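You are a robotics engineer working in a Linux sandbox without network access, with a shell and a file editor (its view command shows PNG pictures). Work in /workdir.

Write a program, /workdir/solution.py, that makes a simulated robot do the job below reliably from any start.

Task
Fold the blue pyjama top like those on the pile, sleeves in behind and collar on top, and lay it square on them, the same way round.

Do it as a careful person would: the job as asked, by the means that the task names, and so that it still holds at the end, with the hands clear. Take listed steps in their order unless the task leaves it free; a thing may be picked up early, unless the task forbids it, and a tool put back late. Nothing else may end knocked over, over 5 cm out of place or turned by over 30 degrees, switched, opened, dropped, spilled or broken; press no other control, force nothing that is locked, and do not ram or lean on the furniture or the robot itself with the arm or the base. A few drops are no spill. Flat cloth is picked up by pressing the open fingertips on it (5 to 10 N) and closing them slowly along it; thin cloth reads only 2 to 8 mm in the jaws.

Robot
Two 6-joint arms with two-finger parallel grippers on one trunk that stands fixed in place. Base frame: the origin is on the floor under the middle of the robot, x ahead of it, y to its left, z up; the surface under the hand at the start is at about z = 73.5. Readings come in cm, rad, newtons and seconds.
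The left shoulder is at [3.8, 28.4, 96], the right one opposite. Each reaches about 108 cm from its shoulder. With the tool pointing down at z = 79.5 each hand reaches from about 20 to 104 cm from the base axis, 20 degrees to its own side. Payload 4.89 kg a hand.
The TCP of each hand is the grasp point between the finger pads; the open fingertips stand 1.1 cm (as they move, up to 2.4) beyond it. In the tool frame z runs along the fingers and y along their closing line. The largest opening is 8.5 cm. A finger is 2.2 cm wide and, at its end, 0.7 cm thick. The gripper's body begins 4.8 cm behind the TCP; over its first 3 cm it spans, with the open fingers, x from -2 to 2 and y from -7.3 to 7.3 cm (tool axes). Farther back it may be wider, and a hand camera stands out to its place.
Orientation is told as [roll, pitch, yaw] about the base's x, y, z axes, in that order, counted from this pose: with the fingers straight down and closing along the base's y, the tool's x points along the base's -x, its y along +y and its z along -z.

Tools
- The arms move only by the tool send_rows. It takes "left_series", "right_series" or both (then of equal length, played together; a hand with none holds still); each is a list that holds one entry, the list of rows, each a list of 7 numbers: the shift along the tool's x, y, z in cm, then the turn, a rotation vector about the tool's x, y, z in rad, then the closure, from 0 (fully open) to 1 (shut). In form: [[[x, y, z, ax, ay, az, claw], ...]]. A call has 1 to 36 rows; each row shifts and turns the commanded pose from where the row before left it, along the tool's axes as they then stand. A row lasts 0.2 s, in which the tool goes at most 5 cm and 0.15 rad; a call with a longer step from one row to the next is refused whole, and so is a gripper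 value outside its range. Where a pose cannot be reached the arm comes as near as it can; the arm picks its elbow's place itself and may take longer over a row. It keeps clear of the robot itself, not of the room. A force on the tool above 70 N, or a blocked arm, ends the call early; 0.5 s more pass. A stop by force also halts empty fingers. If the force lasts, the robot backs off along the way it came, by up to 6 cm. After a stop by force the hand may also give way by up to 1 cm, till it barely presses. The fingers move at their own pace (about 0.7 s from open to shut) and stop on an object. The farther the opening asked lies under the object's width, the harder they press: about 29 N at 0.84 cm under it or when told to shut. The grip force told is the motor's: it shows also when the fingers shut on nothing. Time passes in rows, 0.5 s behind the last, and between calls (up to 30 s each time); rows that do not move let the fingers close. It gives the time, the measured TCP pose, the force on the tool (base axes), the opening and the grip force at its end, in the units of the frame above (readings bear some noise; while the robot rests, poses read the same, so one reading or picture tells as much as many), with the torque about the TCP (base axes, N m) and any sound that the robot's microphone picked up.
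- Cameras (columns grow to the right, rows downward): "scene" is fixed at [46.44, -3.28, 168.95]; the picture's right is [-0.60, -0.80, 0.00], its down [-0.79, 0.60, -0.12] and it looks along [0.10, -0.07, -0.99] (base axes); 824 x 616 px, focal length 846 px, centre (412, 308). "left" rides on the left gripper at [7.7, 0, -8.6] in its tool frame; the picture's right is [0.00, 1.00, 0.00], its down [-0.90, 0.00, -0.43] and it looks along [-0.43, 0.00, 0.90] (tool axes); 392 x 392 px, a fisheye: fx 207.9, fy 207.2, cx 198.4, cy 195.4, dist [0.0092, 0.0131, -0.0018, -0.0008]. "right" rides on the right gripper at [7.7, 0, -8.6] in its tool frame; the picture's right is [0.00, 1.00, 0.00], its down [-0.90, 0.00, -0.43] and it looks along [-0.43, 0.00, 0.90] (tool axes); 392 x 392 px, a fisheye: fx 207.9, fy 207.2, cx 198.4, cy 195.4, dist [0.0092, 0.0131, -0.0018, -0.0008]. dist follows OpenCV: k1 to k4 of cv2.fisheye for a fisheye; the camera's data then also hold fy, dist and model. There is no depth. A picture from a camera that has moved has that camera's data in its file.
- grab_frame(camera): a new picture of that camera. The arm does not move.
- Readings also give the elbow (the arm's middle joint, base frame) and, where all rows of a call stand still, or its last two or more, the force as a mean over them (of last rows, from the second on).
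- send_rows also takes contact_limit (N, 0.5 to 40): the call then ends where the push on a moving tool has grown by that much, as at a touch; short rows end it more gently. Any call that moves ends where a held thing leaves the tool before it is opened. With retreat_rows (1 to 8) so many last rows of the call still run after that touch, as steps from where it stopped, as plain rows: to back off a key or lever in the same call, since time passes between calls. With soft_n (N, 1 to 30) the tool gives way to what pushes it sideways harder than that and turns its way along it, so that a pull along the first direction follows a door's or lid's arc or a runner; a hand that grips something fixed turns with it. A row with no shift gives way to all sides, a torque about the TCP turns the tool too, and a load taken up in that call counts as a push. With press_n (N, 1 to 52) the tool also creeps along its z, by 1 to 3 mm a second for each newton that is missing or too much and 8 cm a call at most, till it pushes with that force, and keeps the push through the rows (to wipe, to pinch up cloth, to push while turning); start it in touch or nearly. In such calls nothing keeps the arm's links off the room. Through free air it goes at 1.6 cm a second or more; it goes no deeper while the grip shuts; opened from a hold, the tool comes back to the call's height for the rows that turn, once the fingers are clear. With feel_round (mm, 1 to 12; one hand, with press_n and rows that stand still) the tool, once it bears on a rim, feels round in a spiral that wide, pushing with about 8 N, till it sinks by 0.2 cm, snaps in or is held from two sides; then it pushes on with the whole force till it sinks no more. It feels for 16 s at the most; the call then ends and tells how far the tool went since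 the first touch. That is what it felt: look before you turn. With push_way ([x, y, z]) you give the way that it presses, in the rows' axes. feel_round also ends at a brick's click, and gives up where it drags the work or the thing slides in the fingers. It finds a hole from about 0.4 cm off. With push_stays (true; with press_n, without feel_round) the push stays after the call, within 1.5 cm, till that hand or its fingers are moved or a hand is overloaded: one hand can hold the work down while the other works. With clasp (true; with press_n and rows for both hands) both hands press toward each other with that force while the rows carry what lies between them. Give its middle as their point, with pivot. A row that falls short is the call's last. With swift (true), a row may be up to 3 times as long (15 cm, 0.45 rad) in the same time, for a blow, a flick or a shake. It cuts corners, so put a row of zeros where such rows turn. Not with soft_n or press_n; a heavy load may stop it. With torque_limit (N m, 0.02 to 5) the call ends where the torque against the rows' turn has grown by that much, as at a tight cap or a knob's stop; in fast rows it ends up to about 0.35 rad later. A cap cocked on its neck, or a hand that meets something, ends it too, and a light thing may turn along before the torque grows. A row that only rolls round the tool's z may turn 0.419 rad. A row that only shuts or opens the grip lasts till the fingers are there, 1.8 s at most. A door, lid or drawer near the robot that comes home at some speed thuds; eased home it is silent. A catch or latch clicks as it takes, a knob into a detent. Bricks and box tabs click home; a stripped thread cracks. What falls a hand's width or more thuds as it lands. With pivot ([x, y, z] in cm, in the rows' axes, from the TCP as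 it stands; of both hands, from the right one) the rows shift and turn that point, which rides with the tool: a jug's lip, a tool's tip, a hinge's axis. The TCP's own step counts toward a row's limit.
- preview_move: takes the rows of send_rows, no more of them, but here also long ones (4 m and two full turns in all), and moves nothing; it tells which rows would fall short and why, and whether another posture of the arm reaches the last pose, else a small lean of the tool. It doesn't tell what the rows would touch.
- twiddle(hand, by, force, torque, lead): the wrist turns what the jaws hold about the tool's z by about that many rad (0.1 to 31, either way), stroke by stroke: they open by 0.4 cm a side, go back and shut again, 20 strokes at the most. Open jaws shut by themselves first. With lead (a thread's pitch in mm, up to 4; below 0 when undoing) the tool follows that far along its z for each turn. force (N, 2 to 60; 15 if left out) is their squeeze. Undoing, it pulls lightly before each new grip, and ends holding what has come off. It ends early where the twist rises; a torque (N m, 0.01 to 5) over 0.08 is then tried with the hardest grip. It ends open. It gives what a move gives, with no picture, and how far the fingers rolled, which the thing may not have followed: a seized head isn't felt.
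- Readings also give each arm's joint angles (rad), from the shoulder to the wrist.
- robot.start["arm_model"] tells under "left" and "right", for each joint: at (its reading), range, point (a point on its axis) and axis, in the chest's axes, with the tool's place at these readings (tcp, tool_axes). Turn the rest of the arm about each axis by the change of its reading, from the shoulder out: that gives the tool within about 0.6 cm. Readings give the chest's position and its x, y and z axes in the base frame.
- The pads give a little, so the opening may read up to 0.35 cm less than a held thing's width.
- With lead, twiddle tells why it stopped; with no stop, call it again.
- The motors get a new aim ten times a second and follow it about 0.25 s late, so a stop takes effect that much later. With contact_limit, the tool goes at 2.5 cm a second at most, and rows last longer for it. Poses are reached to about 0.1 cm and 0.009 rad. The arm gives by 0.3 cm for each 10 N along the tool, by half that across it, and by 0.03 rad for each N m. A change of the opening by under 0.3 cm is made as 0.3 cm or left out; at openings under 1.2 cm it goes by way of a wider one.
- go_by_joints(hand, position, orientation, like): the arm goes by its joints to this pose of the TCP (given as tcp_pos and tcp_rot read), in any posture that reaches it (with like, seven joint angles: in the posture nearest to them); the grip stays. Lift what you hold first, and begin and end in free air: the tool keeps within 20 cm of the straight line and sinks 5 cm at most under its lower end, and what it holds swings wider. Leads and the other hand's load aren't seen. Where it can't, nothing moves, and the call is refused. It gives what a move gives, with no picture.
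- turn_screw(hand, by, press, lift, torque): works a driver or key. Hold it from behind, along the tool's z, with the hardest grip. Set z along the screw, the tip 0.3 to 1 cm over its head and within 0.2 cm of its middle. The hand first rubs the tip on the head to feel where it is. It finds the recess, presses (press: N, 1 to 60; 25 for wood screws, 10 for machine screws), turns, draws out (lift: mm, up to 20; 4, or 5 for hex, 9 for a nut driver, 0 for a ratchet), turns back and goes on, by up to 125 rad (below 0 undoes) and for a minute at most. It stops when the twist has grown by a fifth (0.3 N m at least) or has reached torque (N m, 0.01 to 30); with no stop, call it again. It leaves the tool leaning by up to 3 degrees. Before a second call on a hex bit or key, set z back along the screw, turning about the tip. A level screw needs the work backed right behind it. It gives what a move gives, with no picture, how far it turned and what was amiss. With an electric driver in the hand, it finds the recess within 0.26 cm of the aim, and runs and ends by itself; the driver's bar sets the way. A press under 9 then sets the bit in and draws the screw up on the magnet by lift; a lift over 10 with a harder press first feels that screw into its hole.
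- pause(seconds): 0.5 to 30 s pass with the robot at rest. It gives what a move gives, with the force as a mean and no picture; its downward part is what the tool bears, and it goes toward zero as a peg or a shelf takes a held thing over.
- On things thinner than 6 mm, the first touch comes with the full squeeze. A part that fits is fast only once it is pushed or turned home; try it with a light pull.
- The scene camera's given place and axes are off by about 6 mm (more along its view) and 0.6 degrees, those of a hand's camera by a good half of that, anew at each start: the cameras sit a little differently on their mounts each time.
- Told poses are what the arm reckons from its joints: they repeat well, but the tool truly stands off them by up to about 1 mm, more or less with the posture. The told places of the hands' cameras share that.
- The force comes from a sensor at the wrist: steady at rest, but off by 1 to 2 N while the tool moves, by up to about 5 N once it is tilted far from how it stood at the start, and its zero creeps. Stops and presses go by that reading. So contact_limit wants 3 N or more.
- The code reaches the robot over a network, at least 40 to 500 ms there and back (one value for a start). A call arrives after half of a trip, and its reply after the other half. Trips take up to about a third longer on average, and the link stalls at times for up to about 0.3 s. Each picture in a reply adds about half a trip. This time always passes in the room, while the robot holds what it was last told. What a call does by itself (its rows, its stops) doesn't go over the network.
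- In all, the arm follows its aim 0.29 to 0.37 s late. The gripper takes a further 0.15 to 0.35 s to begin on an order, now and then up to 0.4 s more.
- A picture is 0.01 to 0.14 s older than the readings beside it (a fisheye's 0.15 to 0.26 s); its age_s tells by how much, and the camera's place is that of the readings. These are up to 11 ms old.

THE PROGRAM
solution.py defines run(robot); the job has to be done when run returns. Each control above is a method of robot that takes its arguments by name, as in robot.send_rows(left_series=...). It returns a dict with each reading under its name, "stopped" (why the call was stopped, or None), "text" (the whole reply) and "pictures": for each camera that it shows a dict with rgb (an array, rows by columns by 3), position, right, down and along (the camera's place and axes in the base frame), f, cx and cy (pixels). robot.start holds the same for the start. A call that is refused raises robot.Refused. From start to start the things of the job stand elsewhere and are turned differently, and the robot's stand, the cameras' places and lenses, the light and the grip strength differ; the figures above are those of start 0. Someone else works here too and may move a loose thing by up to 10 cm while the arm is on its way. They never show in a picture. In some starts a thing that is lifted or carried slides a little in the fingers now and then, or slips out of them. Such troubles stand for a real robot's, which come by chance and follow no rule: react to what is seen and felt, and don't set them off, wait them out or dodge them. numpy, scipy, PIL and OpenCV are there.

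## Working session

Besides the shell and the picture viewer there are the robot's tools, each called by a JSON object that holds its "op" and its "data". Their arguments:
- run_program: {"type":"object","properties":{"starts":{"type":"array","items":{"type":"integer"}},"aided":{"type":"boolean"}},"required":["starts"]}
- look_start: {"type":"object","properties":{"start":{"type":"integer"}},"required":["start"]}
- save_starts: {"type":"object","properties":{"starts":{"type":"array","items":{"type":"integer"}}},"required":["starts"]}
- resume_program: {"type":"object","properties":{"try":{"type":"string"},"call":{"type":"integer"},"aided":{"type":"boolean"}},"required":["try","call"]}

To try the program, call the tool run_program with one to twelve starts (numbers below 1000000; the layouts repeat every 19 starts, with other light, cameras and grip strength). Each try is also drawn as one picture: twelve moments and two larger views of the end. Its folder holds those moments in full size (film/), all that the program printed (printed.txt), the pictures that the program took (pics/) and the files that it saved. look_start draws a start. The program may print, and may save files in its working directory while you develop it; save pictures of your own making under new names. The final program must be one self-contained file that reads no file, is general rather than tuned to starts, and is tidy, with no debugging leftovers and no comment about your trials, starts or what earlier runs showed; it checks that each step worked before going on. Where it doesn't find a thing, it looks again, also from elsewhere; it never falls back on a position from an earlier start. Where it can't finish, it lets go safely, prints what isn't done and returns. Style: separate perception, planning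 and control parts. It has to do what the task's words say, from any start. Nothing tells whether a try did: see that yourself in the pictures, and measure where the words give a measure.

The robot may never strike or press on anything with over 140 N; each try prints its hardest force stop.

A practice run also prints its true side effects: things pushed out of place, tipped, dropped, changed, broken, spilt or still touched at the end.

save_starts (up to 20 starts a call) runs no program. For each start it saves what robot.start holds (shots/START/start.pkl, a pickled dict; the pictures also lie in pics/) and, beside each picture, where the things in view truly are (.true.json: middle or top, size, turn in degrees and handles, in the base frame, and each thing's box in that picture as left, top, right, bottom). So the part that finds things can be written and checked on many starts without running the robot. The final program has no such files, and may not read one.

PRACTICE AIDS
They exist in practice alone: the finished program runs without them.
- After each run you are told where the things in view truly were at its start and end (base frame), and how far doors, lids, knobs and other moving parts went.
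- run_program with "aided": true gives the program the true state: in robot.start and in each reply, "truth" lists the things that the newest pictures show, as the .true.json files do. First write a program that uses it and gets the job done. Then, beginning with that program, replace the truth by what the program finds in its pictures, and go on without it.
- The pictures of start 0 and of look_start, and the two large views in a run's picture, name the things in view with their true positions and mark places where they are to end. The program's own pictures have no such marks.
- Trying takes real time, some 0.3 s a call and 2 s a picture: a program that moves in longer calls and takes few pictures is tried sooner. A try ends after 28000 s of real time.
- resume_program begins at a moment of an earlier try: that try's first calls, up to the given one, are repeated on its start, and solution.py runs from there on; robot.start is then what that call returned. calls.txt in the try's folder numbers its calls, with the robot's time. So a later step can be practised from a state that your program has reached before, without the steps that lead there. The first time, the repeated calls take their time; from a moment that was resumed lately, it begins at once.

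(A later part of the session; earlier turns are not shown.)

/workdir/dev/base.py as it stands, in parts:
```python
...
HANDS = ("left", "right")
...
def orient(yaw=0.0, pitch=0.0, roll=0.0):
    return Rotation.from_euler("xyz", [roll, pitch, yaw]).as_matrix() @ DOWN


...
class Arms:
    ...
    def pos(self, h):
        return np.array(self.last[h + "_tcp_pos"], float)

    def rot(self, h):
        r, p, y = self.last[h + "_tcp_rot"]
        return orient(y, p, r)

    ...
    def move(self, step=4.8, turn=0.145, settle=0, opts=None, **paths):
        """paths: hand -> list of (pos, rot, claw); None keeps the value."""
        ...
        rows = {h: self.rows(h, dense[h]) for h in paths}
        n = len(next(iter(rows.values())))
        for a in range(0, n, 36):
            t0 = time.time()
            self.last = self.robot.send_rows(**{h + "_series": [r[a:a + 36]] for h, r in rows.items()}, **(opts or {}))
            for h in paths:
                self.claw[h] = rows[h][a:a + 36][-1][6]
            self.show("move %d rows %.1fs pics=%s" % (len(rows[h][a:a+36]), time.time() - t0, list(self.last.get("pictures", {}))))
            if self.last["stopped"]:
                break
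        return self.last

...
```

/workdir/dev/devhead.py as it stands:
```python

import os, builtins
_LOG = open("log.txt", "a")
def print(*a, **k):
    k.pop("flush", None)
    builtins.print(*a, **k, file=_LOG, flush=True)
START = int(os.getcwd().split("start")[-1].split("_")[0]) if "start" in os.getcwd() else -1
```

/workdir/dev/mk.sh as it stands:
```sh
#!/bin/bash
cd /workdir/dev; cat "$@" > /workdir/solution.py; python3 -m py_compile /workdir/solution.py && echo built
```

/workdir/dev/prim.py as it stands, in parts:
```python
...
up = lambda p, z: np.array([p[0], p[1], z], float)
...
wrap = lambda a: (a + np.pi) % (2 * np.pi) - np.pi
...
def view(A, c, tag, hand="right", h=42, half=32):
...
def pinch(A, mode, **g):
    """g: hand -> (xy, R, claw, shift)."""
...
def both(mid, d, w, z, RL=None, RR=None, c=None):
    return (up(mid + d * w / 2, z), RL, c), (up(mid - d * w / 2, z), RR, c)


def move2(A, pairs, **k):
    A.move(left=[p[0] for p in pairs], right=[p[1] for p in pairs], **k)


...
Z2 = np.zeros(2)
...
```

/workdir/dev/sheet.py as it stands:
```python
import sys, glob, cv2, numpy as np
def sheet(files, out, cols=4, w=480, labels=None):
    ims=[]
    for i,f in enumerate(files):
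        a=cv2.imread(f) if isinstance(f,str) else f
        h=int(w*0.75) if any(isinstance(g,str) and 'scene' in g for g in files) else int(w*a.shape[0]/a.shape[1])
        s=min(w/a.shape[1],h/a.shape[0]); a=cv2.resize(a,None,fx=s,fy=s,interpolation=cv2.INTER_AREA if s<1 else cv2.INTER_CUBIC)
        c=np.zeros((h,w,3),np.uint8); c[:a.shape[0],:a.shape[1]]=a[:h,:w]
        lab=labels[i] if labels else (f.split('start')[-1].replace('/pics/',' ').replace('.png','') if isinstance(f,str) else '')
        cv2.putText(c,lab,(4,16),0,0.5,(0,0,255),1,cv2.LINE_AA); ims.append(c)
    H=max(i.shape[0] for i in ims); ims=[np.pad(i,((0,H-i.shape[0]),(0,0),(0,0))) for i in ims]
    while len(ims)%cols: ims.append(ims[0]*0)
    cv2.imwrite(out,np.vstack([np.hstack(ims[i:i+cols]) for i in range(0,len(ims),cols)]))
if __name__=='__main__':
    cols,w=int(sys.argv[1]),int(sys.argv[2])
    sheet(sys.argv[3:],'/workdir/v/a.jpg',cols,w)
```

View /workdir/v/a.jpg

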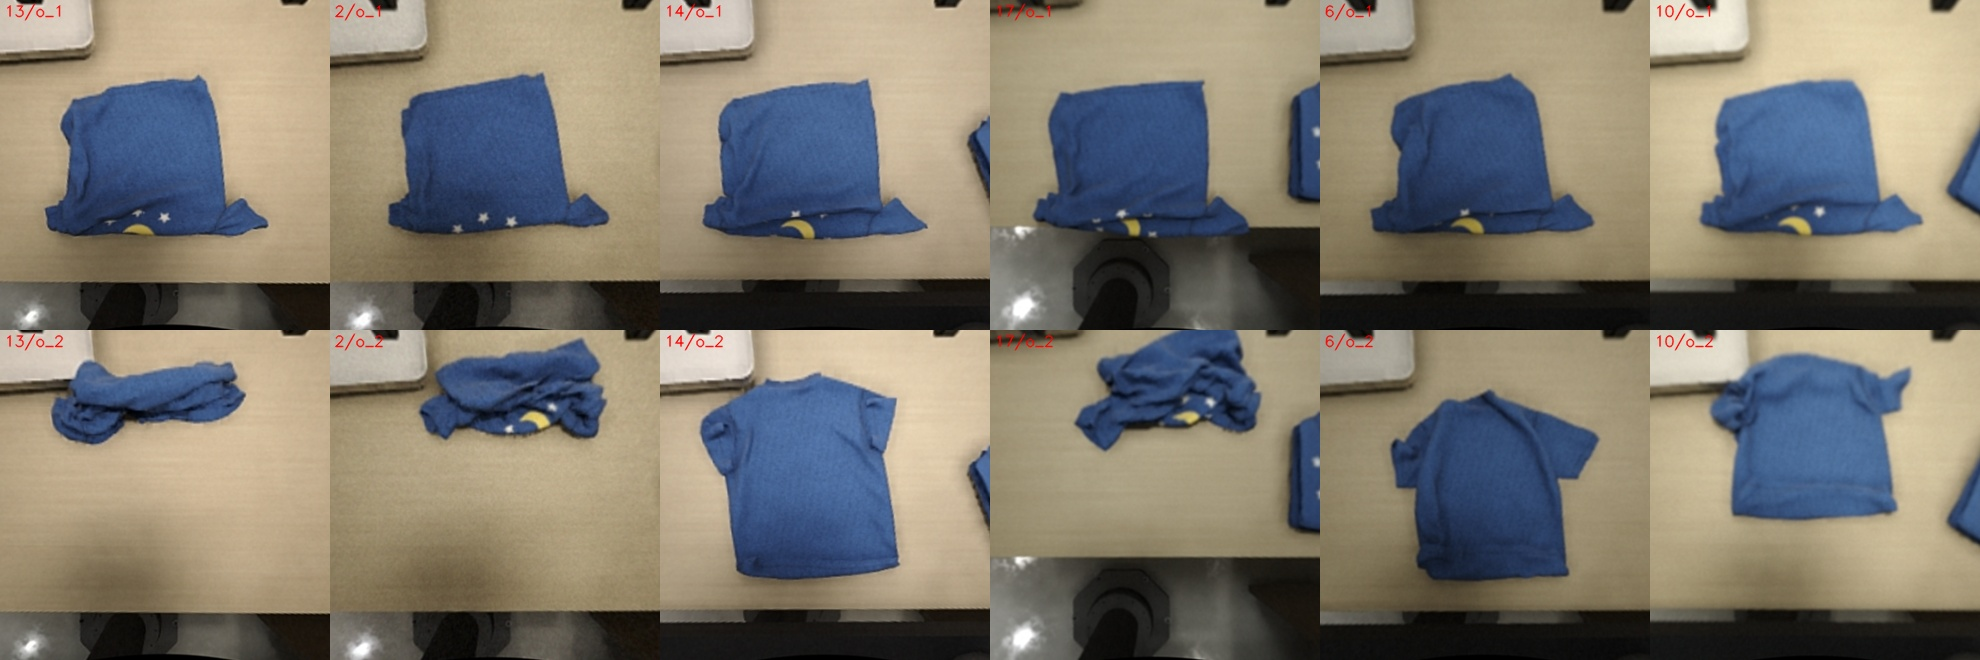

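```bash
cd /workdir; for s in 13 14 10; do echo == $s; tail -n 12 runs/005_start$s/log.txt | cut -c1-190; done
```

```text
== 13
VIEW 1 [51, -16] [{'own_corners': [[66.7, -21.8, 74.5], [59.8, 0.9, 73.7], [41.6, 2.9, 75.1], [40.2, -34.2, 73.7]], 'neck': [48.0, -12.6, 73.7], 'top_z': 78.2, 'lies_open': 0.59, 'corners': 
move 13 rows 3.0s pics=[] t=26.6  | l [58.43, -1.53, 86.08] gap 3.87 F [-0.6, -0.2, 0.0] | r [63.95, -20.78, 85.95] gap 3.87 F [-0.4, 0.4, -0.2]
move 2 rows 3.5s pics=[] t=27.8  | l [58.27, -1.45, 77.26] gap 3.87 F [-0.5, -0.6, -0.2] | r [64.07, -20.68, 77.24] gap 3.87 F [0.1, 0.6, 0.1]
move 1 rows 7.3s pics=[] t=28.8  | l [58.19, -1.43, 76.17] gap 3.87 F [-0.3, 0.0, 0.7] | r [64.09, -20.66, 76.2] gap 3.87 F [0.0, 0.2, 0.9]
pressed t=32.1  | l [58.26, -1.42, 76.19] gap 0.44 F [0.4, 0.2, 6.1] | r [64.14, -20.69, 76.23] gap 0.35 F [0.5, -0.6, 7.3]
PINCH press sim 5.2+4.3 real 40 [0.44, 0.35]
move 20 rows 29.3s pics=[] t=36.1  | l [65.52, -5.52, 121.58] gap 0.44 F [-0.4, -1.2, -0.4] | r [68.91, -25.7, 121.71] gap 0.35 F [0.2, 0.1, 0.0]
move 19 rows 6.8s pics=[] t=37.5  | l [67.27, -5.41, 120.02] gap 0.44 F [-0.3, -1.1, -0.9] | r [70.88, -25.79, 119.55] gap 0.35 F [-0.4, 0.4, -0.7]
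move 1 rows 11.6s pics=[] t=39.1  | l [67.27, -5.43, 119.95] gap 4.25 F [-0.5, -0.3, -0.3] | r [70.9, -25.79, 119.52] gap 4.25 F [0.3, -0.3, -0.3]
move 13 rows 6.5s pics=[] t=42.8  | l [44.91, 37.97, 111.96] gap 8.47 F [-0.6, -0.8, -0.3] | r [54.15, -15.94, 115.39] gap 8.51 F [0.6, -0.9, -0.3]
VIEW 2 [51, -16] [{'own_corners': [[76.3, -28.1, 73.7], [73.9, -2.6, 78.2], [68.2, 2.8, 73.6], [70.1, -30.4, 73.6]], 'neck': [68.3, -8.3, 73.7], 'top_z': 81.5, 'lies_open': 0.24, 'corners': 
move 9 rows 2.4s pics=[] t=45.8  | l [44.93, 37.97, 112.01] gap 8.47 F [-0.9, -0.9, -0.3] | r [44.97, -54.95, 111.94] gap 8.51 F [0.2, -0.3, 0.2]
== 14
VIEW 1 [41, -16] [{'own_corners': [[57.4, -24.0, 73.7], [51.2, 2.1, 73.7], [31.7, 4.2, 74.7], [29.8, -34.5, 73.7]], 'neck': [36.9, -11.4, 73.7], 'top_z': 78.1, 'lies_open': 0.63, 'corners': 
move 13 rows 4.3s pics=[] t=24.0  | l [50.73, -0.0, 86.11] gap 3.84 F [-0.8, 0.6, 0.2] | r [56.11, -22.54, 86.07] gap 3.8 F [0.1, -0.6, 0.1]
move 2 rows 5.5s pics=[] t=25.1  | l [50.59, 0.11, 77.21] gap 3.84 F [-0.7, 0.4, -0.3] | r [56.04, -22.45, 77.23] gap 3.8 F [-0.8, -0.2, 0.6]
move 3 rows 15.2s pics=[] t=26.3  | l [50.68, 0.07, 76.05] gap 3.88 F [0.0, 1.4, 7.5] | r [56.03, -22.45, 75.97] gap 3.8 F [-1.0, -0.5, 7.7]
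move 4 rows 13.2s pics=[] t=27.8  | l [50.71, 0.13, 76.18] gap 0.42 F [-1.7, 0.2, 13.5] | r [55.97, -22.5, 76.09] gap 0.34 F [-2.1, 0.1, 11.9]
PINCH 75.75 sim 4.6+2.7 real 38 [0.42, 0.34]
move 19 rows 33.6s pics=[] t=32.8  | l [66.24, -4.31, 121.4] gap 0.42 F [0.1, 0.1, -0.6] | r [66.94, -27.54, 121.68] gap 0.34 F [0.2, 0.6, -0.1]
move 18 rows 33.5s pics=[] t=37.8  | l [26.57, -4.37, 77.71] gap 0.42 F [-0.2, 0.3, -0.8] | r [28.85, -27.59, 78.63] gap 0.34 F [0.0, 0.3, -0.3]
move 1 rows 8.2s pics=[] t=39.3  | l [26.66, -4.38, 77.67] gap 4.29 F [-0.4, 0.1, -0.2] | r [28.88, -27.58, 78.63] gap 4.26 F [-0.4, -0.2, -0.1]
move 15 rows 5.6s pics=[] t=42.9  | l [44.94, 37.94, 112.05] gap 8.47 F [-0.3, -0.5, -0.3] | r [44.02, -16.25, 115.51] gap 8.47 F [-0.8, -0.4, 0.0]
VIEW 2 [41, -16] [{'own_corners': [[29.5, -29.9, 74.7], [28.0, -2.0, 74.6], [54.2, 3.7, 76.0], [59.1, -24.9, 75.6]], 'neck': [63.6, -9.8, 73.7], 'top_z': 76.8, 'lies_open': 0.8, 'corners': [
move 9 rows 1.8s pics=[] t=45.7  | l [44.96, 37.95, 112.04] gap 8.47 F [0.4, 0.0, -0.5] | r [44.99, -55.04, 112.17] gap 8.47 F [0.1, 0.5, 0.1]
== 10
VIEW 1 [41, -16] [{'own_corners': [[56.8, -20.7, 74.0], [50.5, 1.0, 73.7], [32.0, 3.5, 75.2], [30.6, -34.9, 73.8]], 'neck': [37.1, -12.2, 73.7], 'top_z': 78.2, 'lies_open': 0.63, 'corners': 
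move 13 rows 3.4s pics=[] t=31.0  | l [50.47, -0.92, 85.97] gap 3.83 F [-0.2, -0.1, 0.3] | r [55.79, -19.05, 85.96] gap 3.83 F [-0.2, 0.4, 0.3]
move 2 rows 2.9s pics=[] t=32.4  | l [50.4, -0.9, 77.23] gap 3.83 F [0.4, 0.0, 0.4] | r [55.76, -19.08, 77.23] gap 3.83 F [0.3, 0.5, 0.4]
move 1 rows 7.8s pics=[] t=33.5  | l [50.49, -0.91, 76.21] gap 3.83 F [-0.1, 0.3, 0.8] | r [55.75, -19.16, 76.16] gap 3.83 F [0.0, 0.3, 1.1]
pressed t=39.6  | l [50.49, -0.93, 76.22] gap 0.4 F [0.9, -0.5, 6.8] | r [55.75, -19.16, 76.12] gap 0.43 F [-1.8, -0.3, 7.8]
PINCH press sim 5.4+7.2 real 78 [0.4, 0.43]
move 19 rows 35.9s pics=[] t=44.2  | l [64.86, -6.19, 121.39] gap 0.4 F [-0.4, -0.4, 0.1] | r [66.83, -25.68, 121.66] gap 0.4 F [-0.7, 0.8, -0.3]
move 18 rows 38.2s pics=[] t=48.0  | l [38.76, -6.42, 85.58] gap 0.36 F [-0.2, 0.0, -2.9] | r [39.52, -25.43, 86.35] gap 0.4 F [-0.6, -0.6, 0.7]
move 1 rows 15.2s pics=[] t=49.8  | l [38.71, -6.41, 85.54] gap 4.22 F [-0.4, -0.4, -2.1] | r [39.55, -25.43, 86.33] gap 4.32 F [-0.5, -0.5, 1.0]
move 14 rows 5.0s pics=[] t=53.6  | l [44.77, 38.05, 111.83] gap 8.51 F [-0.3, 0.1, -0.2] | r [44.01, -16.02, 115.53] gap 8.51 F [-0.6, 0.0, -0.3]
VIEW 2 [41, -16] [{'own_corners': [[41.7, -28.6, 74.4], [41.9, -3.2, 74.5], [55.1, 1.7, 77.6], [65.6, -32.8, 74.0]], 'neck': [66.4, -10.9, 73.7], 'top_z': 79.5, 'lies_open': 0.64, 'corners':
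move 9 rows 2.9s pics=[] t=56.8  | l [44.79, 38.04, 111.83] gap 8.51 F [-0.2, -0.4, -0.2] | r [45.04, -55.01, 111.88] gap 8.51 F [0.1, 0.5, 0.5]
```

```bash
cd /workdir/dev && cat > kin.py <<'EOF'

class ArmModel:
    def __init__(self, start, hand):
        m = start["arm_model"][hand]
        origin = np.array(start["chest position"], float)
        P = np.array(m["point"], float) + origin
        ax = np.array(m["axis"], float)
        self.base = P[0]
        n = ax[1]
        self.side = np.sign((P[5] - P[0]) @ n)
        flat = lambda v: np.linalg.norm(v - (v @ n) * n)
        self.upper, self.fore = flat(P[3] - P[0]), flat(P[4] - P[3])
        self.off = [(P[i] - P[0]) @ n for i in (1, 3, 5)]
        self.link = abs((P[6] - P[5]) @ ax[5])
        self.tool = abs((np.array(m["tcp"]) + origin - P[5]) @ ax[6])

    def points(self, p, R):
        z = R[:, 2]
        W = p - self.tool * z
        v = W - self.base
        d = np.hypot(v[0], v[1])
        a = np.arctan2(v[1], v[0]) - np.arcsin(np.clip(self.off[2] / d, -1, 1))
        r, n = np.array([np.cos(a), np.sin(a), 0]), np.array([-np.sin(a), np.cos(a), 0])
        a6 = np.cross(z, n)
        a6 /= np.linalg.norm(a6)
        W2 = W - self.link * a6
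        x, h = (W2 - self.base) @ r, W2[2] - self.base[2]
        L = np.hypot(x, h)
        e = np.arctan2(h, x) + np.arccos(np.clip((L * L + self.upper ** 2 - self.fore ** 2) / (2 * L * self.upper), -1, 1))
        E = self.base + self.upper * (np.cos(e) * r + np.sin(e) * np.array([0, 0, 1.0]))
        W1 = W2 + n * (self.off[1] - self.off[2])
        return dict(L=L, S=self.base + n * self.off[0], E0=E + n * self.off[0], E=E + n * self.off[1], W1=W1, W2=W2, W=W, a6=a6, n=n, p=p, z=z, x=R[:, 0], y=R[:, 1])
EOF
cat > e4.py <<'EOF'

def run(robot):
    import pickle
    A = Arms(robot)
    M = {h: ArmModel(robot.start, h) for h in HANDS}
    for h in HANDS:
        print(vars(M[h]), M[h].points(A.pos(h), A.rot(h))["E"], A.last[h + "_elbow"])
    rng = np.random.default_rng(START)
    out = []
    for i in range(45):
        c = np.array([rng.uniform(35, 65), rng.uniform(-22, 10)])
        a = np.pi / 2 + rng.uniform(-1.5, 1.5)
        d = np.array([np.cos(a), np.sin(a)])
        tilt = rng.choice([0, 0, 0.2, 0.35])
        RL, RR = orient(a + np.pi, -tilt), orient(a, -tilt)
        if i % 3 == 0:
            RL, RR = orient(a - np.pi / 2, 0, 0), orient(a - np.pi / 2, 0, 0)
            tilt = -1
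        RL = RL if tilt < 0 else orient(wrap(a - np.pi), -tilt)
        A.move(left=([45, 25, 105], orient(0), 0.5), right=([45, -35, 105], orient(0), 0.5))
        move2(A, [both(c, d, 44, 100, RL, RR, 0.5)])
        ok = all(np.linalg.norm(A.pos(h) - both(c, d, 44, 100)[k][0]) < 0.5 for k, h in enumerate(HANDS))
        if not ok:
            print("NOTOK", A.last["text"].split("chest axes")[-1])
            out.append((0, c, a, tilt, {h: (A.pos(h), A.rot(h)) for h in HANDS}, A.last["text"]))
            continue
        if i < 3:
            rows = {h + "_series": [A.rows(h, [(both(c, d, w, 100)[k][0], (RL, RR)[k], 0.5) for w in range(42, 6, -2)])] for k, h in enumerate(HANDS)}
            r = robot.preview_move(**rows)
            print("PREVIEW", {k: v for k, v in r.items()})
        move2(A, [both(c, d, 9, 100)], step=1)
        print("END", round(a, 2), tilt, np.linalg.norm(A.pos("left") - A.pos("right")).round(1), A.last["text"].split("chest axes")[-1])
        out.append((1, c, a, tilt, {h: (A.pos(h), A.rot(h)) for h in HANDS}, A.last["text"]))
        move2(A, [both(c, d, 44, 100)])
    pickle.dump(out, open("out.pkl", "wb"))
EOF
./mk.sh base.py devhead.py prim.py kin.py e4.py
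```

```text
built
```

{"op": "run_program", "data": {"starts": [0,12]}}

```text
start 0: the program ran to its end; ended at 572 s after 177 calls; force stops 0; side effects: none; picture: runs/006_start0/film.png
truly, at the start (base frame, cm): blue pyjama top middle [66.6, -9.2, 77.0], its own corners (two of the hem, then the upper outer ends) [[67.8, -13.7, 73.8], [67.9, -9.5, 73.6], [73.1, -3.6, 73.6], [56.7, -12.7, 73.6]], the middle of its top edge [64.4, -4.1, 74.1], 21% lying open; folded pyjama top middle [72.1, -53.6, 76.6], turned -80.0 degrees; folded pyjama top middle [72.0, -52.6, 74.5], turned -82.0 degrees; grey paperback book middle [93.0, 47.0, 105.5], turned -84.0 degrees; front half of the grey paperback book middle [93.0, 47.0, 106.4], turned to -0.0 degrees (shut 0.0, open 180.0); cover of the grey paperback book middle [93.0, 47.0, 106.9], turned to -0.0 degrees (shut 0.0, open 180.0)
truly, at the end (base frame, cm): blue pyjama top middle [66.6, -9.2, 77.0], its own corners (two of the hem, then the upper outer ends) [[67.8, -13.7, 73.8], [67.9, -9.5, 73.6], [73.1, -3.6, 73.6], [56.7, -12.7, 73.6]], the middle of its top edge [64.4, -4.1, 74.1], 21% lying open; laundry tub middle [93.7, 14.0, 75.7], turned -86.0 degrees
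truly, parts that move: front half of the grey paperback book turns from 0 (shut) to 180 (open) degrees: -0 at the start, -0 to -0 on the way, -0 at the end; cover of the grey paperback book turns from 0 (shut) to 180 (open) degrees: -0 at the start, -0 to -0 on the way, -0 at the end

start 12: the program ran to its end; ended at 640 s after 179 calls; force stops 0; side effects: none; picture: runs/006_start12/film.png
truly, at the start (base frame, cm): blue pyjama top middle [62.2, -2.1, 77.0], its own corners (two of the hem, then the upper outer ends) [[64.1, -6.3, 73.8], [63.5, -2.2, 73.6], [67.6, 4.5, 73.6], [53.0, -7.2, 73.6]], the middle of its top edge [59.1, 2.5, 74.2], 20% lying open; folded pyjama top middle [56.6, -54.4, 76.6], turned -74.0 degrees; folded pyjama top middle [56.4, -53.6, 74.5], turned -77.0 degrees; laundry tub middle [93.7, 14.0, 75.7], turned -86.0 degrees
truly, at the end (base frame, cm): blue pyjama top middle [62.2, -2.1, 77.0], its own corners (two of the hem, then the upper outer ends) [[64.1, -6.3, 73.8], [63.5, -2.2, 73.6], [67.6, 4.5, 73.6], [53.0, -7.2, 73.6]], the middle of its top edge [59.1, 2.5, 74.2], 20% lying open; folded pyjama top middle [56.6, -54.4, 76.6], turned -74.0 degrees; folded pyjama top middle [56.4, -53.6, 74.5], turned -77.0 degrees
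truly, parts that move: front half of the grey paperback book turns from 0 (shut) to 180 (open) degrees: -0 at the start, -0 to -0 on the way, -0 at the end; cover of the grey paperback book turns from 0 (shut) to 180 (open) degrees: -0 at the start, -0 to -0 on the way, -0 at the end
```

```bash
cd /workdir; head -3 runs/006_start0/log.txt | cut -c1-400; grep -A2 PREVIEW runs/006_start0/log.txt | cut -c1-700 | head -4; grep -A2 "^END\|^NOTOK" runs/006_start0/log.txt | grep -v "^move\|^--" | sed 's/: \[\[.*//' | cut -c1-220 | head -24
```

```text
{'base': array([ 6.  , 42.  , 96.01]), 'side': np.float64(-1.0), 'upper': np.float64(42.50395534496697), 'fore': np.float64(39.207763844492135), 'off': [np.float64(-13.800391), np.float64(-0.6973530000000006), np.float64(-13.401916)], 'link': np.float64(10.001829999999995), 'tool': np.float64(24.20654599999998)} [ 15.08065926  39.85066008 137.48281623] [15.1, 39.89, 137.5]
{'base': array([  6.  , -42.  ,  96.01]), 'side': np.float64(1.0), 'upper': np.float64(42.5051514713952), 'fore': np.float64(39.1955621898338), 'off': [np.float64(13.796786), np.float64(0.7007560000000024), np.float64(13.403156000000003)], 'link': np.float64(10.004622000000005), 'tool': np.float64(24.208893000000007)} [ 13.8860726  -42.19342526 137.78261551] [13.91, -42.19, 137.8]
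move 4 rows 2.3s pics=[] t=1.6  | l [44.91, 24.98, 104.96] gap 4.29 F [-0.8, -0.7, 0.0] | r [45.0, -35.03, 105.03] gap 4.29 F [-0.1, 0.1, -0.3]
PREVIEW {'stopped': None, 'text': 'left hand would fall short: row 17 (row 17: the arm would meet the other arm; short by 1.0 cm and 0.0 rad; another posture of the arm reaches the last pose)', 'left hand would fall short': 'row 17 (row 17: the arm would meet the other arm; short by 1.0 cm and 0.0 rad; another posture of the arm reaches the last pose)', 'pictures': {}}
move 18 rows 4.0s pics=[] t=8.9 stopped in row 18 (left hand): the arm was blocked (hand on the other arm); the commanded pose is now the measured one | l [60.8, -11.89, 100.05] gap 4.29 F [-0.4, 0.0, -0.6] | r [47.66, -14.51, 100.01] gap 4.29 F [0.1, 0.6, -0.3]
END 0.19 -1 13.4 : [[1.0, 0.0001, -0.0001], [-0.0001, 1.0, -0.0002], [0.0001, 0.0002, 1.0]]
--
END 0.19 -1 13.4 
stops so far: 1
stopped in row 18 (left hand): the arm was blocked (hand on the other arm); the commanded pose is now the measured one
END 1.89 0.0 9.9 
stops so far: 1
END 2.88 0.0 13.9 
stops so far: 1
END 0.17 -1 14.1 
stops so far: 2
stopped in row 18 (left hand): the arm was blocked (arm near the other arm); the commanded pose is now the measured one
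END 2.66 0.0 13.6 
stops so far: 2
END 0.16 0.2 9.0 
stops so far: 2
END 2.01 -1 11.6 
stops so far: 2
END 3.01 0.2 8.9 
stops so far: 2
END 2.14 0.2 9.0 
stops so far: 2
END 1.65 -1 11.5 
stops so far: 2
END 2.74 0.0 12.5 
stops so far: 3
```

```bash
cd /workdir; sed -n 12,23p runs/005_start13/calls.txt; python3 - <<'EOF'
import pickle,numpy as np,re
for s in (0,12):
    o=pickle.load(open(f'runs/006_start{s}/out.pkl','rb'))
    for ok,c,a,t,P,txt in o:
        tail=txt.split('chest axes')[-1].split('\n')[1:]
        tail=[x for x in tail if not x.startswith('stops so')]
        d=np.linalg.norm(P['left'][0]-P['right'][0])
        if not ok or d>14.2: print(ok,c.round(),round(a,2),t,d.round(1),str(tail)[:230])
EOF
```

```text
12 26.6 s send_rows
13 27.8 s send_rows
14 28.8 s send_rows
15 32.1 s send_rows
16 36.1 s send_rows
17 36.3 s grab_frame
18 37.5 s send_rows
19 39.1 s send_rows
20 42.8 s send_rows
21 42.9 s grab_frame
22 45.8 s send_rows
23 45.9 s grab_frame
0 [ 63. -10.] 0.39 0.0 43.3 []
1 [ 64. -22.] 2.66 0.0 15.6 []
0 [ 64. -17.] 2.99 -1 44.0 []
1 [51. -8.] 2.86 -1 15.5 ['stopped in row 17 (left hand): the arm was blocked (arm near the other arm); the commanded pose is now the measured one']
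0 [ 62. -15.] 0.44 -1 43.4 []
1 [47.  7.] 0.2 0.0 16.9 ['stopped in row 16 (left hand): the arm was blocked (arm near the other arm); the commanded pose is now the measured one']
0 [ 58. -21.] 2.91 0.2 41.2 ['stopped in row 21 (left hand): the arm was blocked (arm near the other arm); the commanded pose is now the measured one']
1 [59.  2.] 2.92 0.0 14.6 ['stopped in row 18 (left hand): the arm was blocked (arm near the other arm); the commanded pose is now the measured one']
1 [63.  4.] 0.38 0.0 14.5 ['stopped in row 18 (left hand): the arm was blocked (arm near the other arm); the commanded pose is now the measured one']
1 [ 41. -21.] 2.87 0.0 20.9 ['stopped in row 14 (left hand): the arm was blocked (arm near the other arm); the commanded pose is now the measured one']
0 [61. -6.] 0.31 0.35 41.6 []
```

```bash
cd /workdir/dev && python3 - <<'EOF'
s=open('base.py').read()
s=s.replace('''            if self.last["stopped"]:
                break''','''            err = max(np.linalg.norm(self.pos(h) - dense[h][:a + 36][-1][0]) for h in paths)
            if err > 0.7:
                print("SHORT %.1f" % err, self.last["text"].split("chest axes")[-1].split("\\n")[1:])
            if self.last["stopped"]:
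                break''')
open('base.py','w').write(s)
EOF
cat >> prim.py <<'EOF'


def arc(p, q, z0, z1, k=0.8, n=6, hmin=0):
    p, q = np.array(p[:2], float), np.array(q[:2], float)
    r = np.linalg.norm(q - p) / 2
    return [up((p + q) / 2 + (p - q) / 2 * np.cos(t), z0 + (z1 - z0) * t / np.pi + max(k * r, hmin) * np.sin(t)) for t in np.linspace(0, np.pi, n + 1)[1:]]
EOF
cat > e5.py <<'EOF'

def run(robot):
    A = Arms(robot)
    print("wall", time.time())
    if START == 13:
        d1 = np.array([0, 1.0]); RL, RR = orient(-1.57), orient(1.57)
        mid = np.array([77, -16]); w = 20.1
        move2(A, [both(mid, d1, w, 113), both(np.array([43, -16]), d1, w, 80, RL, RR), both(np.array([33, -16]), d1, w, 76.8)], step=4)
        print(A.last["text"])
        return
    for tag, pl, ql, pr, qr in (("3", (28.5, -30.3), (28.5, -23.5), (49, -34), (49, -20)), ("4", (29.5, -5.2), (29.5, -12), (46, -1.5), (46, -15))):
        R = orient(0)
        pinch(A, 75.9, left=(pl, R, 0.6, Z2), right=(pr, R, 0.6, Z2))
        A.move(left=[(p, None, 1) for p in arc(pl, ql, 76.2, 76.9)], right=[(p, None, 1) for p in arc(pr, qr, 76.2, 77.2)], step=4)
        A.move(right=(None, None, 0.65), left=(None, None, 0.65))
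        view(A, [41, -16], tag)
    print("wall", time.time())
EOF
./mk.sh base.py devhead.py prim.py e5.py
```

```text
built
```

{"op": "resume_program", "data": {"try": "runs/005_start13", "call": 17, "aided": true}}

```text
start 13: the program ran to its end; ended at 38 s after 1 calls; force stops 0; side effects: pyjama is still touched; picture: runs/007_start13/film.png
truly, at the start (base frame, cm): blue pyjama top middle [51.6, -5.0, 77.0], its own corners (two of the hem, then the upper outer ends) [[53.4, -9.2, 73.8], [52.8, -5.1, 73.6], [57.2, 1.5, 73.6], [42.2, -9.7, 73.6]], the middle of its top edge [48.7, -0.3, 74.2], 20% lying open; cover of the grey paperback book middle [83.0, 47.0, 106.9], turned to -0.0 degrees (shut 0.0, open 180.0); front half of the grey paperback book middle [83.0, 47.0, 106.4], turned to -0.0 degrees (shut 0.0, open 180.0); grey paperback book middle [83.0, 47.0, 105.5], turned -84.0 degrees
truly, at the end (base frame, cm): blue pyjama top middle [68.8, -12.1, 101.6], its own corners (two of the hem, then the upper outer ends) [[72.0, -28.2, 116.7], [69.7, -4.2, 113.4], [69.5, 1.2, 91.9], [71.5, -28.1, 86.0]], the middle of its top edge [71.0, -7.4, 82.7], 13% lying open
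truly, parts that move: cover of the grey paperback book turns from 0 (shut) to 180 (open) degrees: -0 at the start, -0 to -0 on the way, -0 at the end; front half of the grey paperback book turns from 0 (shut) to 180 (open) degrees: -0 at the start, -0 to -0 on the way, -0 at the end
```

{"op": "resume_program", "data": {"try": "runs/005_start6", "call": 23, "aided": true}}

```text
start 6: the program ran to its end; ended at 176 s after 26 calls; force stops 0; side effects: none; picture: runs/008_start6/film.png
truly, at the start (base frame, cm): blue pyjama top middle [39.0, -4.5, 77.0], its own corners (two of the hem, then the upper outer ends) [[39.7, -9.1, 73.8], [40.2, -5.0, 73.6], [46.0, 0.3, 73.6], [28.8, -6.9, 73.6]], the middle of its top edge [37.3, 0.7, 74.2], 21% lying open; laundry tub middle [73.7, 14.0, 75.7], turned -86.0 degrees; cover of the grey paperback book middle [73.0, 47.0, 106.9], turned to -0.0 degrees (shut 0.0, open 180.0); front half of the grey paperback book middle [73.0, 47.0, 106.4], turned to -0.0 degrees (shut 0.0, open 180.0); grey paperback book middle [73.0, 47.0, 105.5], turned -84.0 degrees; folded pyjama top middle [39.9, -67.0, 76.6], turned -88.0 degrees
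truly, at the end (base frame, cm): blue pyjama top middle [41.8, -12.8, 74.4], its own corners (two of the hem, then the upper outer ends) [[30.7, -23.0, 74.8], [32.0, -3.4, 75.4], [50.8, 4.7, 75.4], [52.1, -20.2, 76.1]], the middle of its top edge [60.3, -12.6, 73.9], 58% lying open; laundry tub middle [73.7, 14.0, 75.7], turned -86.0 degrees
truly, parts that move: cover of the grey paperback book turns from 0 (shut) to 180 (open) degrees: -0 at the start, -0 to -0 on the way, -0 at the end; front half of the grey paperback book turns from 0 (shut) to 180 (open) degrees: -0 at the start, -0 to -0 on the way, -0 at the end
```

```bash
cd /workdir; ls runs | tail -3; cat runs/007*/log.txt | cut -c1-400 | grep -v "^left_\|^right_"; grep -h "wall\|PINCH\|SHORT" runs/008*/log.txt | cut -c1-300; python3 dev/sheet.py 2 560 runs/008*/o_{3,4}.png
```

```text
006_start12
007_start13
008_start6
wall 1798397290.9429438
move 19 rows 7.5s pics=[] t=37.5  | l [67.3, -5.44, 119.98] gap 0.44 F [-0.3, -0.7, -1.1] | r [70.99, -25.72, 119.52] gap 0.35 F [-0.2, 0.1, -0.4]
SHORT 57.2 []
time: 37.5
left hand out of reach, approached as far as the arm can: row 1 (row 1: joint 3 at its end (1 is at the shoulder); short by 1.3 cm and 0.0 rad)
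left joints allow a turn about the tool's z of: [1.92, -4.014]
right joints allow a turn about the tool's z of: [4.538, -1.396]
chest position: [0.02, 0.01, 96.0]
chest axes: [[1.0, 0.0, -0.0002], [0.0, 1.0, 0.0], [0.0002, 0.0, 1.0]]
wall 1798397643.1789122
PINCH 75.9 sim 6.1+3.8 real 32 [0.32, 0.53]
SHORT 66.5 []
SHORT 16.8 []
SHORT 17.5 []
SHORT 16.1 []
SHORT 16.4 []
SHORT 0.8 []
SHORT 1.4 []
SHORT 1.9 []
SHORT 2.3 []
SHORT 2.9 []
SHORT 3.2 []
SHORT 3.5 []
SHORT 3.8 []
SHORT 4.0 []
PINCH 75.9 sim 4.6+92.7 real 299 [0.0, 0.23]
SHORT 13.8 ['stops so far: 1', 'stopped in row 1 (left hand): the arm was blocked (arm near the other arm); the commanded pose is now the measured one']
SHORT 56.6 ['stops so far: 2', 'stopped in row 4 (left hand): the arm was blocked (arm near the other arm); the commanded pose is now the measured one']
wall 1798398053.9877453
```

View /workdir/v/a.jpg

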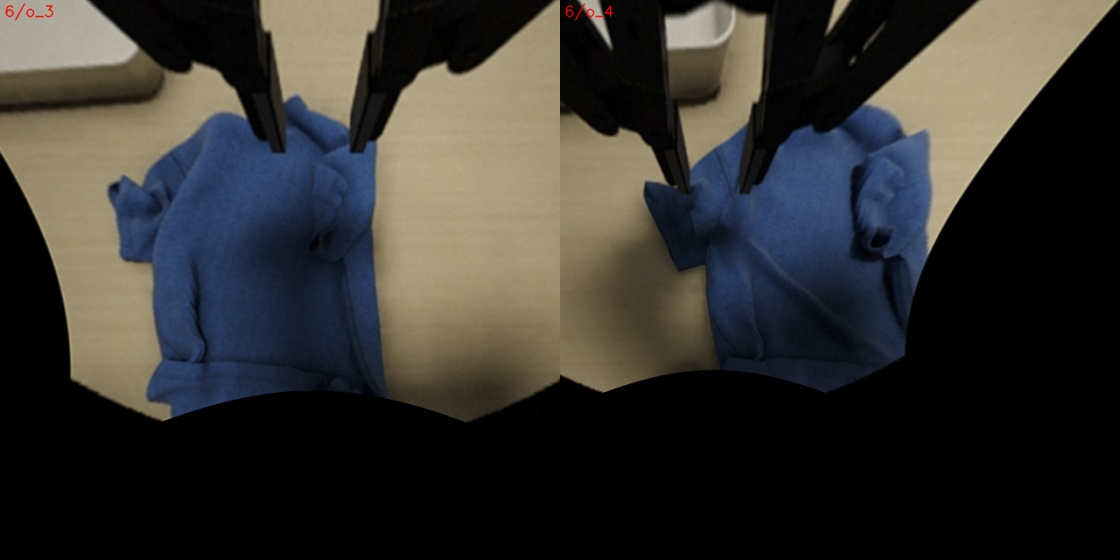

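```bash
cd /workdir
cd dev && cat >> kin.py <<'EOF'

    def capsules(self, p, R):
        k = self.points(p, R)
        n, a6, z, x, y = k["n"] * self.side, k["a6"], k["z"], k["x"], k["y"]
        segs = [(k["S"], k["E0"], 6.5), (k["E0"] + 2 * n, k["E"], 6.5), (k["E"], k["W1"], 4.8), (k["W1"] - 2 * n, k["W2"], 4.3),
                (k["W2"] - 2.5 * a6, k["W"], 4.3), (k["W"] - 2.5 * z, p - 9 * z, 4.3),
                (p - 4.5 * z - 4.5 * y, p - 4.5 * z + 4.5 * y, 2.4), (p + z - 2 * y, p + z + 2 * y, 1.4), (p - 10 * z, p - 8.8 * z + 8 * x, 2.6)]
        return k["L"], np.array([s[0] for s in segs]), np.array([s[1] for s in segs]), np.array([s[2] for s in segs])


def gap_between(c1, c2):
    t = np.linspace(0, 1, 12)[:, None, None]
    P = c1[1] + (c1[2] - c1[1]) * t
    d = c2[2] - c2[1]
    v = P[:, :, None] - c2[1]
    s = np.clip((v * d).sum(-1) / (d * d).sum(-1), 0, 1)
    D = np.linalg.norm(v - s[..., None] * d, axis=-1).min(0) - c1[3][:, None] - c2[3]
    return D.min(), np.unravel_index(D.argmin(), D.shape)
EOF
cat > t1.py <<'EOF'
import pickle
exec(open('base.py').read()+open('kin.py').read())
st=pickle.load(open('../shots/0/start.pkl','rb'))
M={h:ArmModel(st,h) for h in HANDS}
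for s in (0,12):
    o=pickle.load(open(f'../runs/006_start{s}/out.pkl','rb'))
    for ok,c,a,t,P,txt in o:
        C=[M[h].capsules(*P[h]) for h in HANDS]
        g,ij=gap_between(*C)
        why=[l[:150] for l in txt.split('\n') if 'short' in l or 'blocked' in l]
        w='' if not why else ('other' if 'other arm' in why[0] else why[0])
        if why: print(ok,'%.1f'%g,*map(int,ij),'L %.1f %.1f'%(C[0][0],C[1][0]),w[-60:],end=' ; ')
print()
for pl,pr in (((29,-6,86),(46,-2,86)),((29,-23,77),(49,-20,77)),((29,-14,86),(49,-14,86))):
    print(gap_between(M['left'].capsules(np.array(pl,float),orient(0)),M['right'].capsules(np.array(pr,float),orient(0))))
EOF
python3 t1.py; grep -A1 -B1 "SHORT 66\|SHORT 16.8" ../runs/008*/log.txt | cut -c1-200
```

```text
1 -0.4 6 6 L 71.7 47.5 other ; 1 -0.5 4 4 L 58.4 62.9 other ; 1 0.4 6 6 L 47.9 48.4 other ; 1 -0.7 4 4 L 66.1 56.9 other ; 1 0.4 4 4 L 52.8 51.8 other ; 0 19.7 1 6 L 81.7 42.4 ts end (1 is at the shoulder); short by 1.4 cm and 0.07 rad) ; 1 -0.8 4 4 L 73.1 62.3 other ; 0 0.3 4 1 L 61.5 76.7 other ; 1 0.2 4 4 L 56.8 57.6 other ; 1 -0.5 4 5 L 66.8 54.6 other ; 1 0.5 4 4 L 70.1 53.6 other ; 1 -0.6 4 4 L 71.7 60.7 other ; 0 20.1 1 8 L 81.7 39.5 s end (1 is at the shoulder); short by 1.3 cm and 0.035 rad) ; 1 0.6 4 5 L 55.6 54.2 other ; 1 -0.4 6 6 L 62.3 62.0 other ; 1 -1.1 6 6 L 49.3 51.0 other ; 1 -0.9 6 6 L 54.4 73.7 other ; 1 1.1 4 4 L 60.5 68.6 other ; 0 5.4 5 1 L 55.0 70.6 other ; 1 -0.9 6 6 L 42.7 55.5 other ; 1 0.3 4 4 L 56.2 68.2 other ; 1 0.6 4 5 L 67.5 61.8 other ; 1 -1.0 6 6 L 43.3 52.5 other ; 1 1.1 4 4 L 49.0 59.8 other ; 1 -0.9 6 6 L 61.9 55.9 other ; 1 1.8 4 4 L 60.6 46.4 other ; 1 -0.0 4 5 L 68.3 36.5 other ; 0 18.6 1 6 L 81.7 34.6 s end (1 is at the shoulder); short by 2.1 cm and 0.122 rad) ; 
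(np.float64(-1.8101941983966743), (np.int64(4), np.int64(4)))
(np.float64(-0.8508806741371329), (np.int64(4), np.int64(4)))
(np.float64(0.37053955102963165), (np.int64(4), np.int64(4)))
move 19 rows 8.8s pics=[] t=73.7  | l [28.86, -21.9, 88.01] gap 3.36 F [-0.2, -0.4, -0.4] | r [48.72, -19.94, 89.04] gap 3.36 F [0.1, 0.0, -0.2]
SHORT 66.5 []
VIEW 3 [41, -16] [{'own_corners': [[29.9, -23.7, 74.8], [31.9, -4.4, 75.4], [51.3, 0.1, 74.7], [51.9, -22.6, 76.1]], 'neck': [60.2, -15.0, 74.0], 'top_z': 78.3, 'lies_open': 0.57, 'corners': [[26.9, -
move 4 rows 2.1s pics=[] t=76.3  | l [28.87, -21.88, 88.02] gap 7.29 F [0.0, -0.5, -0.2] | r [48.03, -15.29, 88.24] gap 7.25 F [0.1, -0.1, -0.3]
SHORT 16.8 []
move 5 rows 2.0s pics=[] t=78.3  | l [28.98, -19.88, 86.73] gap 3.36 F [0.1, -0.2, 0.8] | r [47.61, -12.58, 86.09] gap 3.45 F [-0.2, 0.1, -0.4]
```

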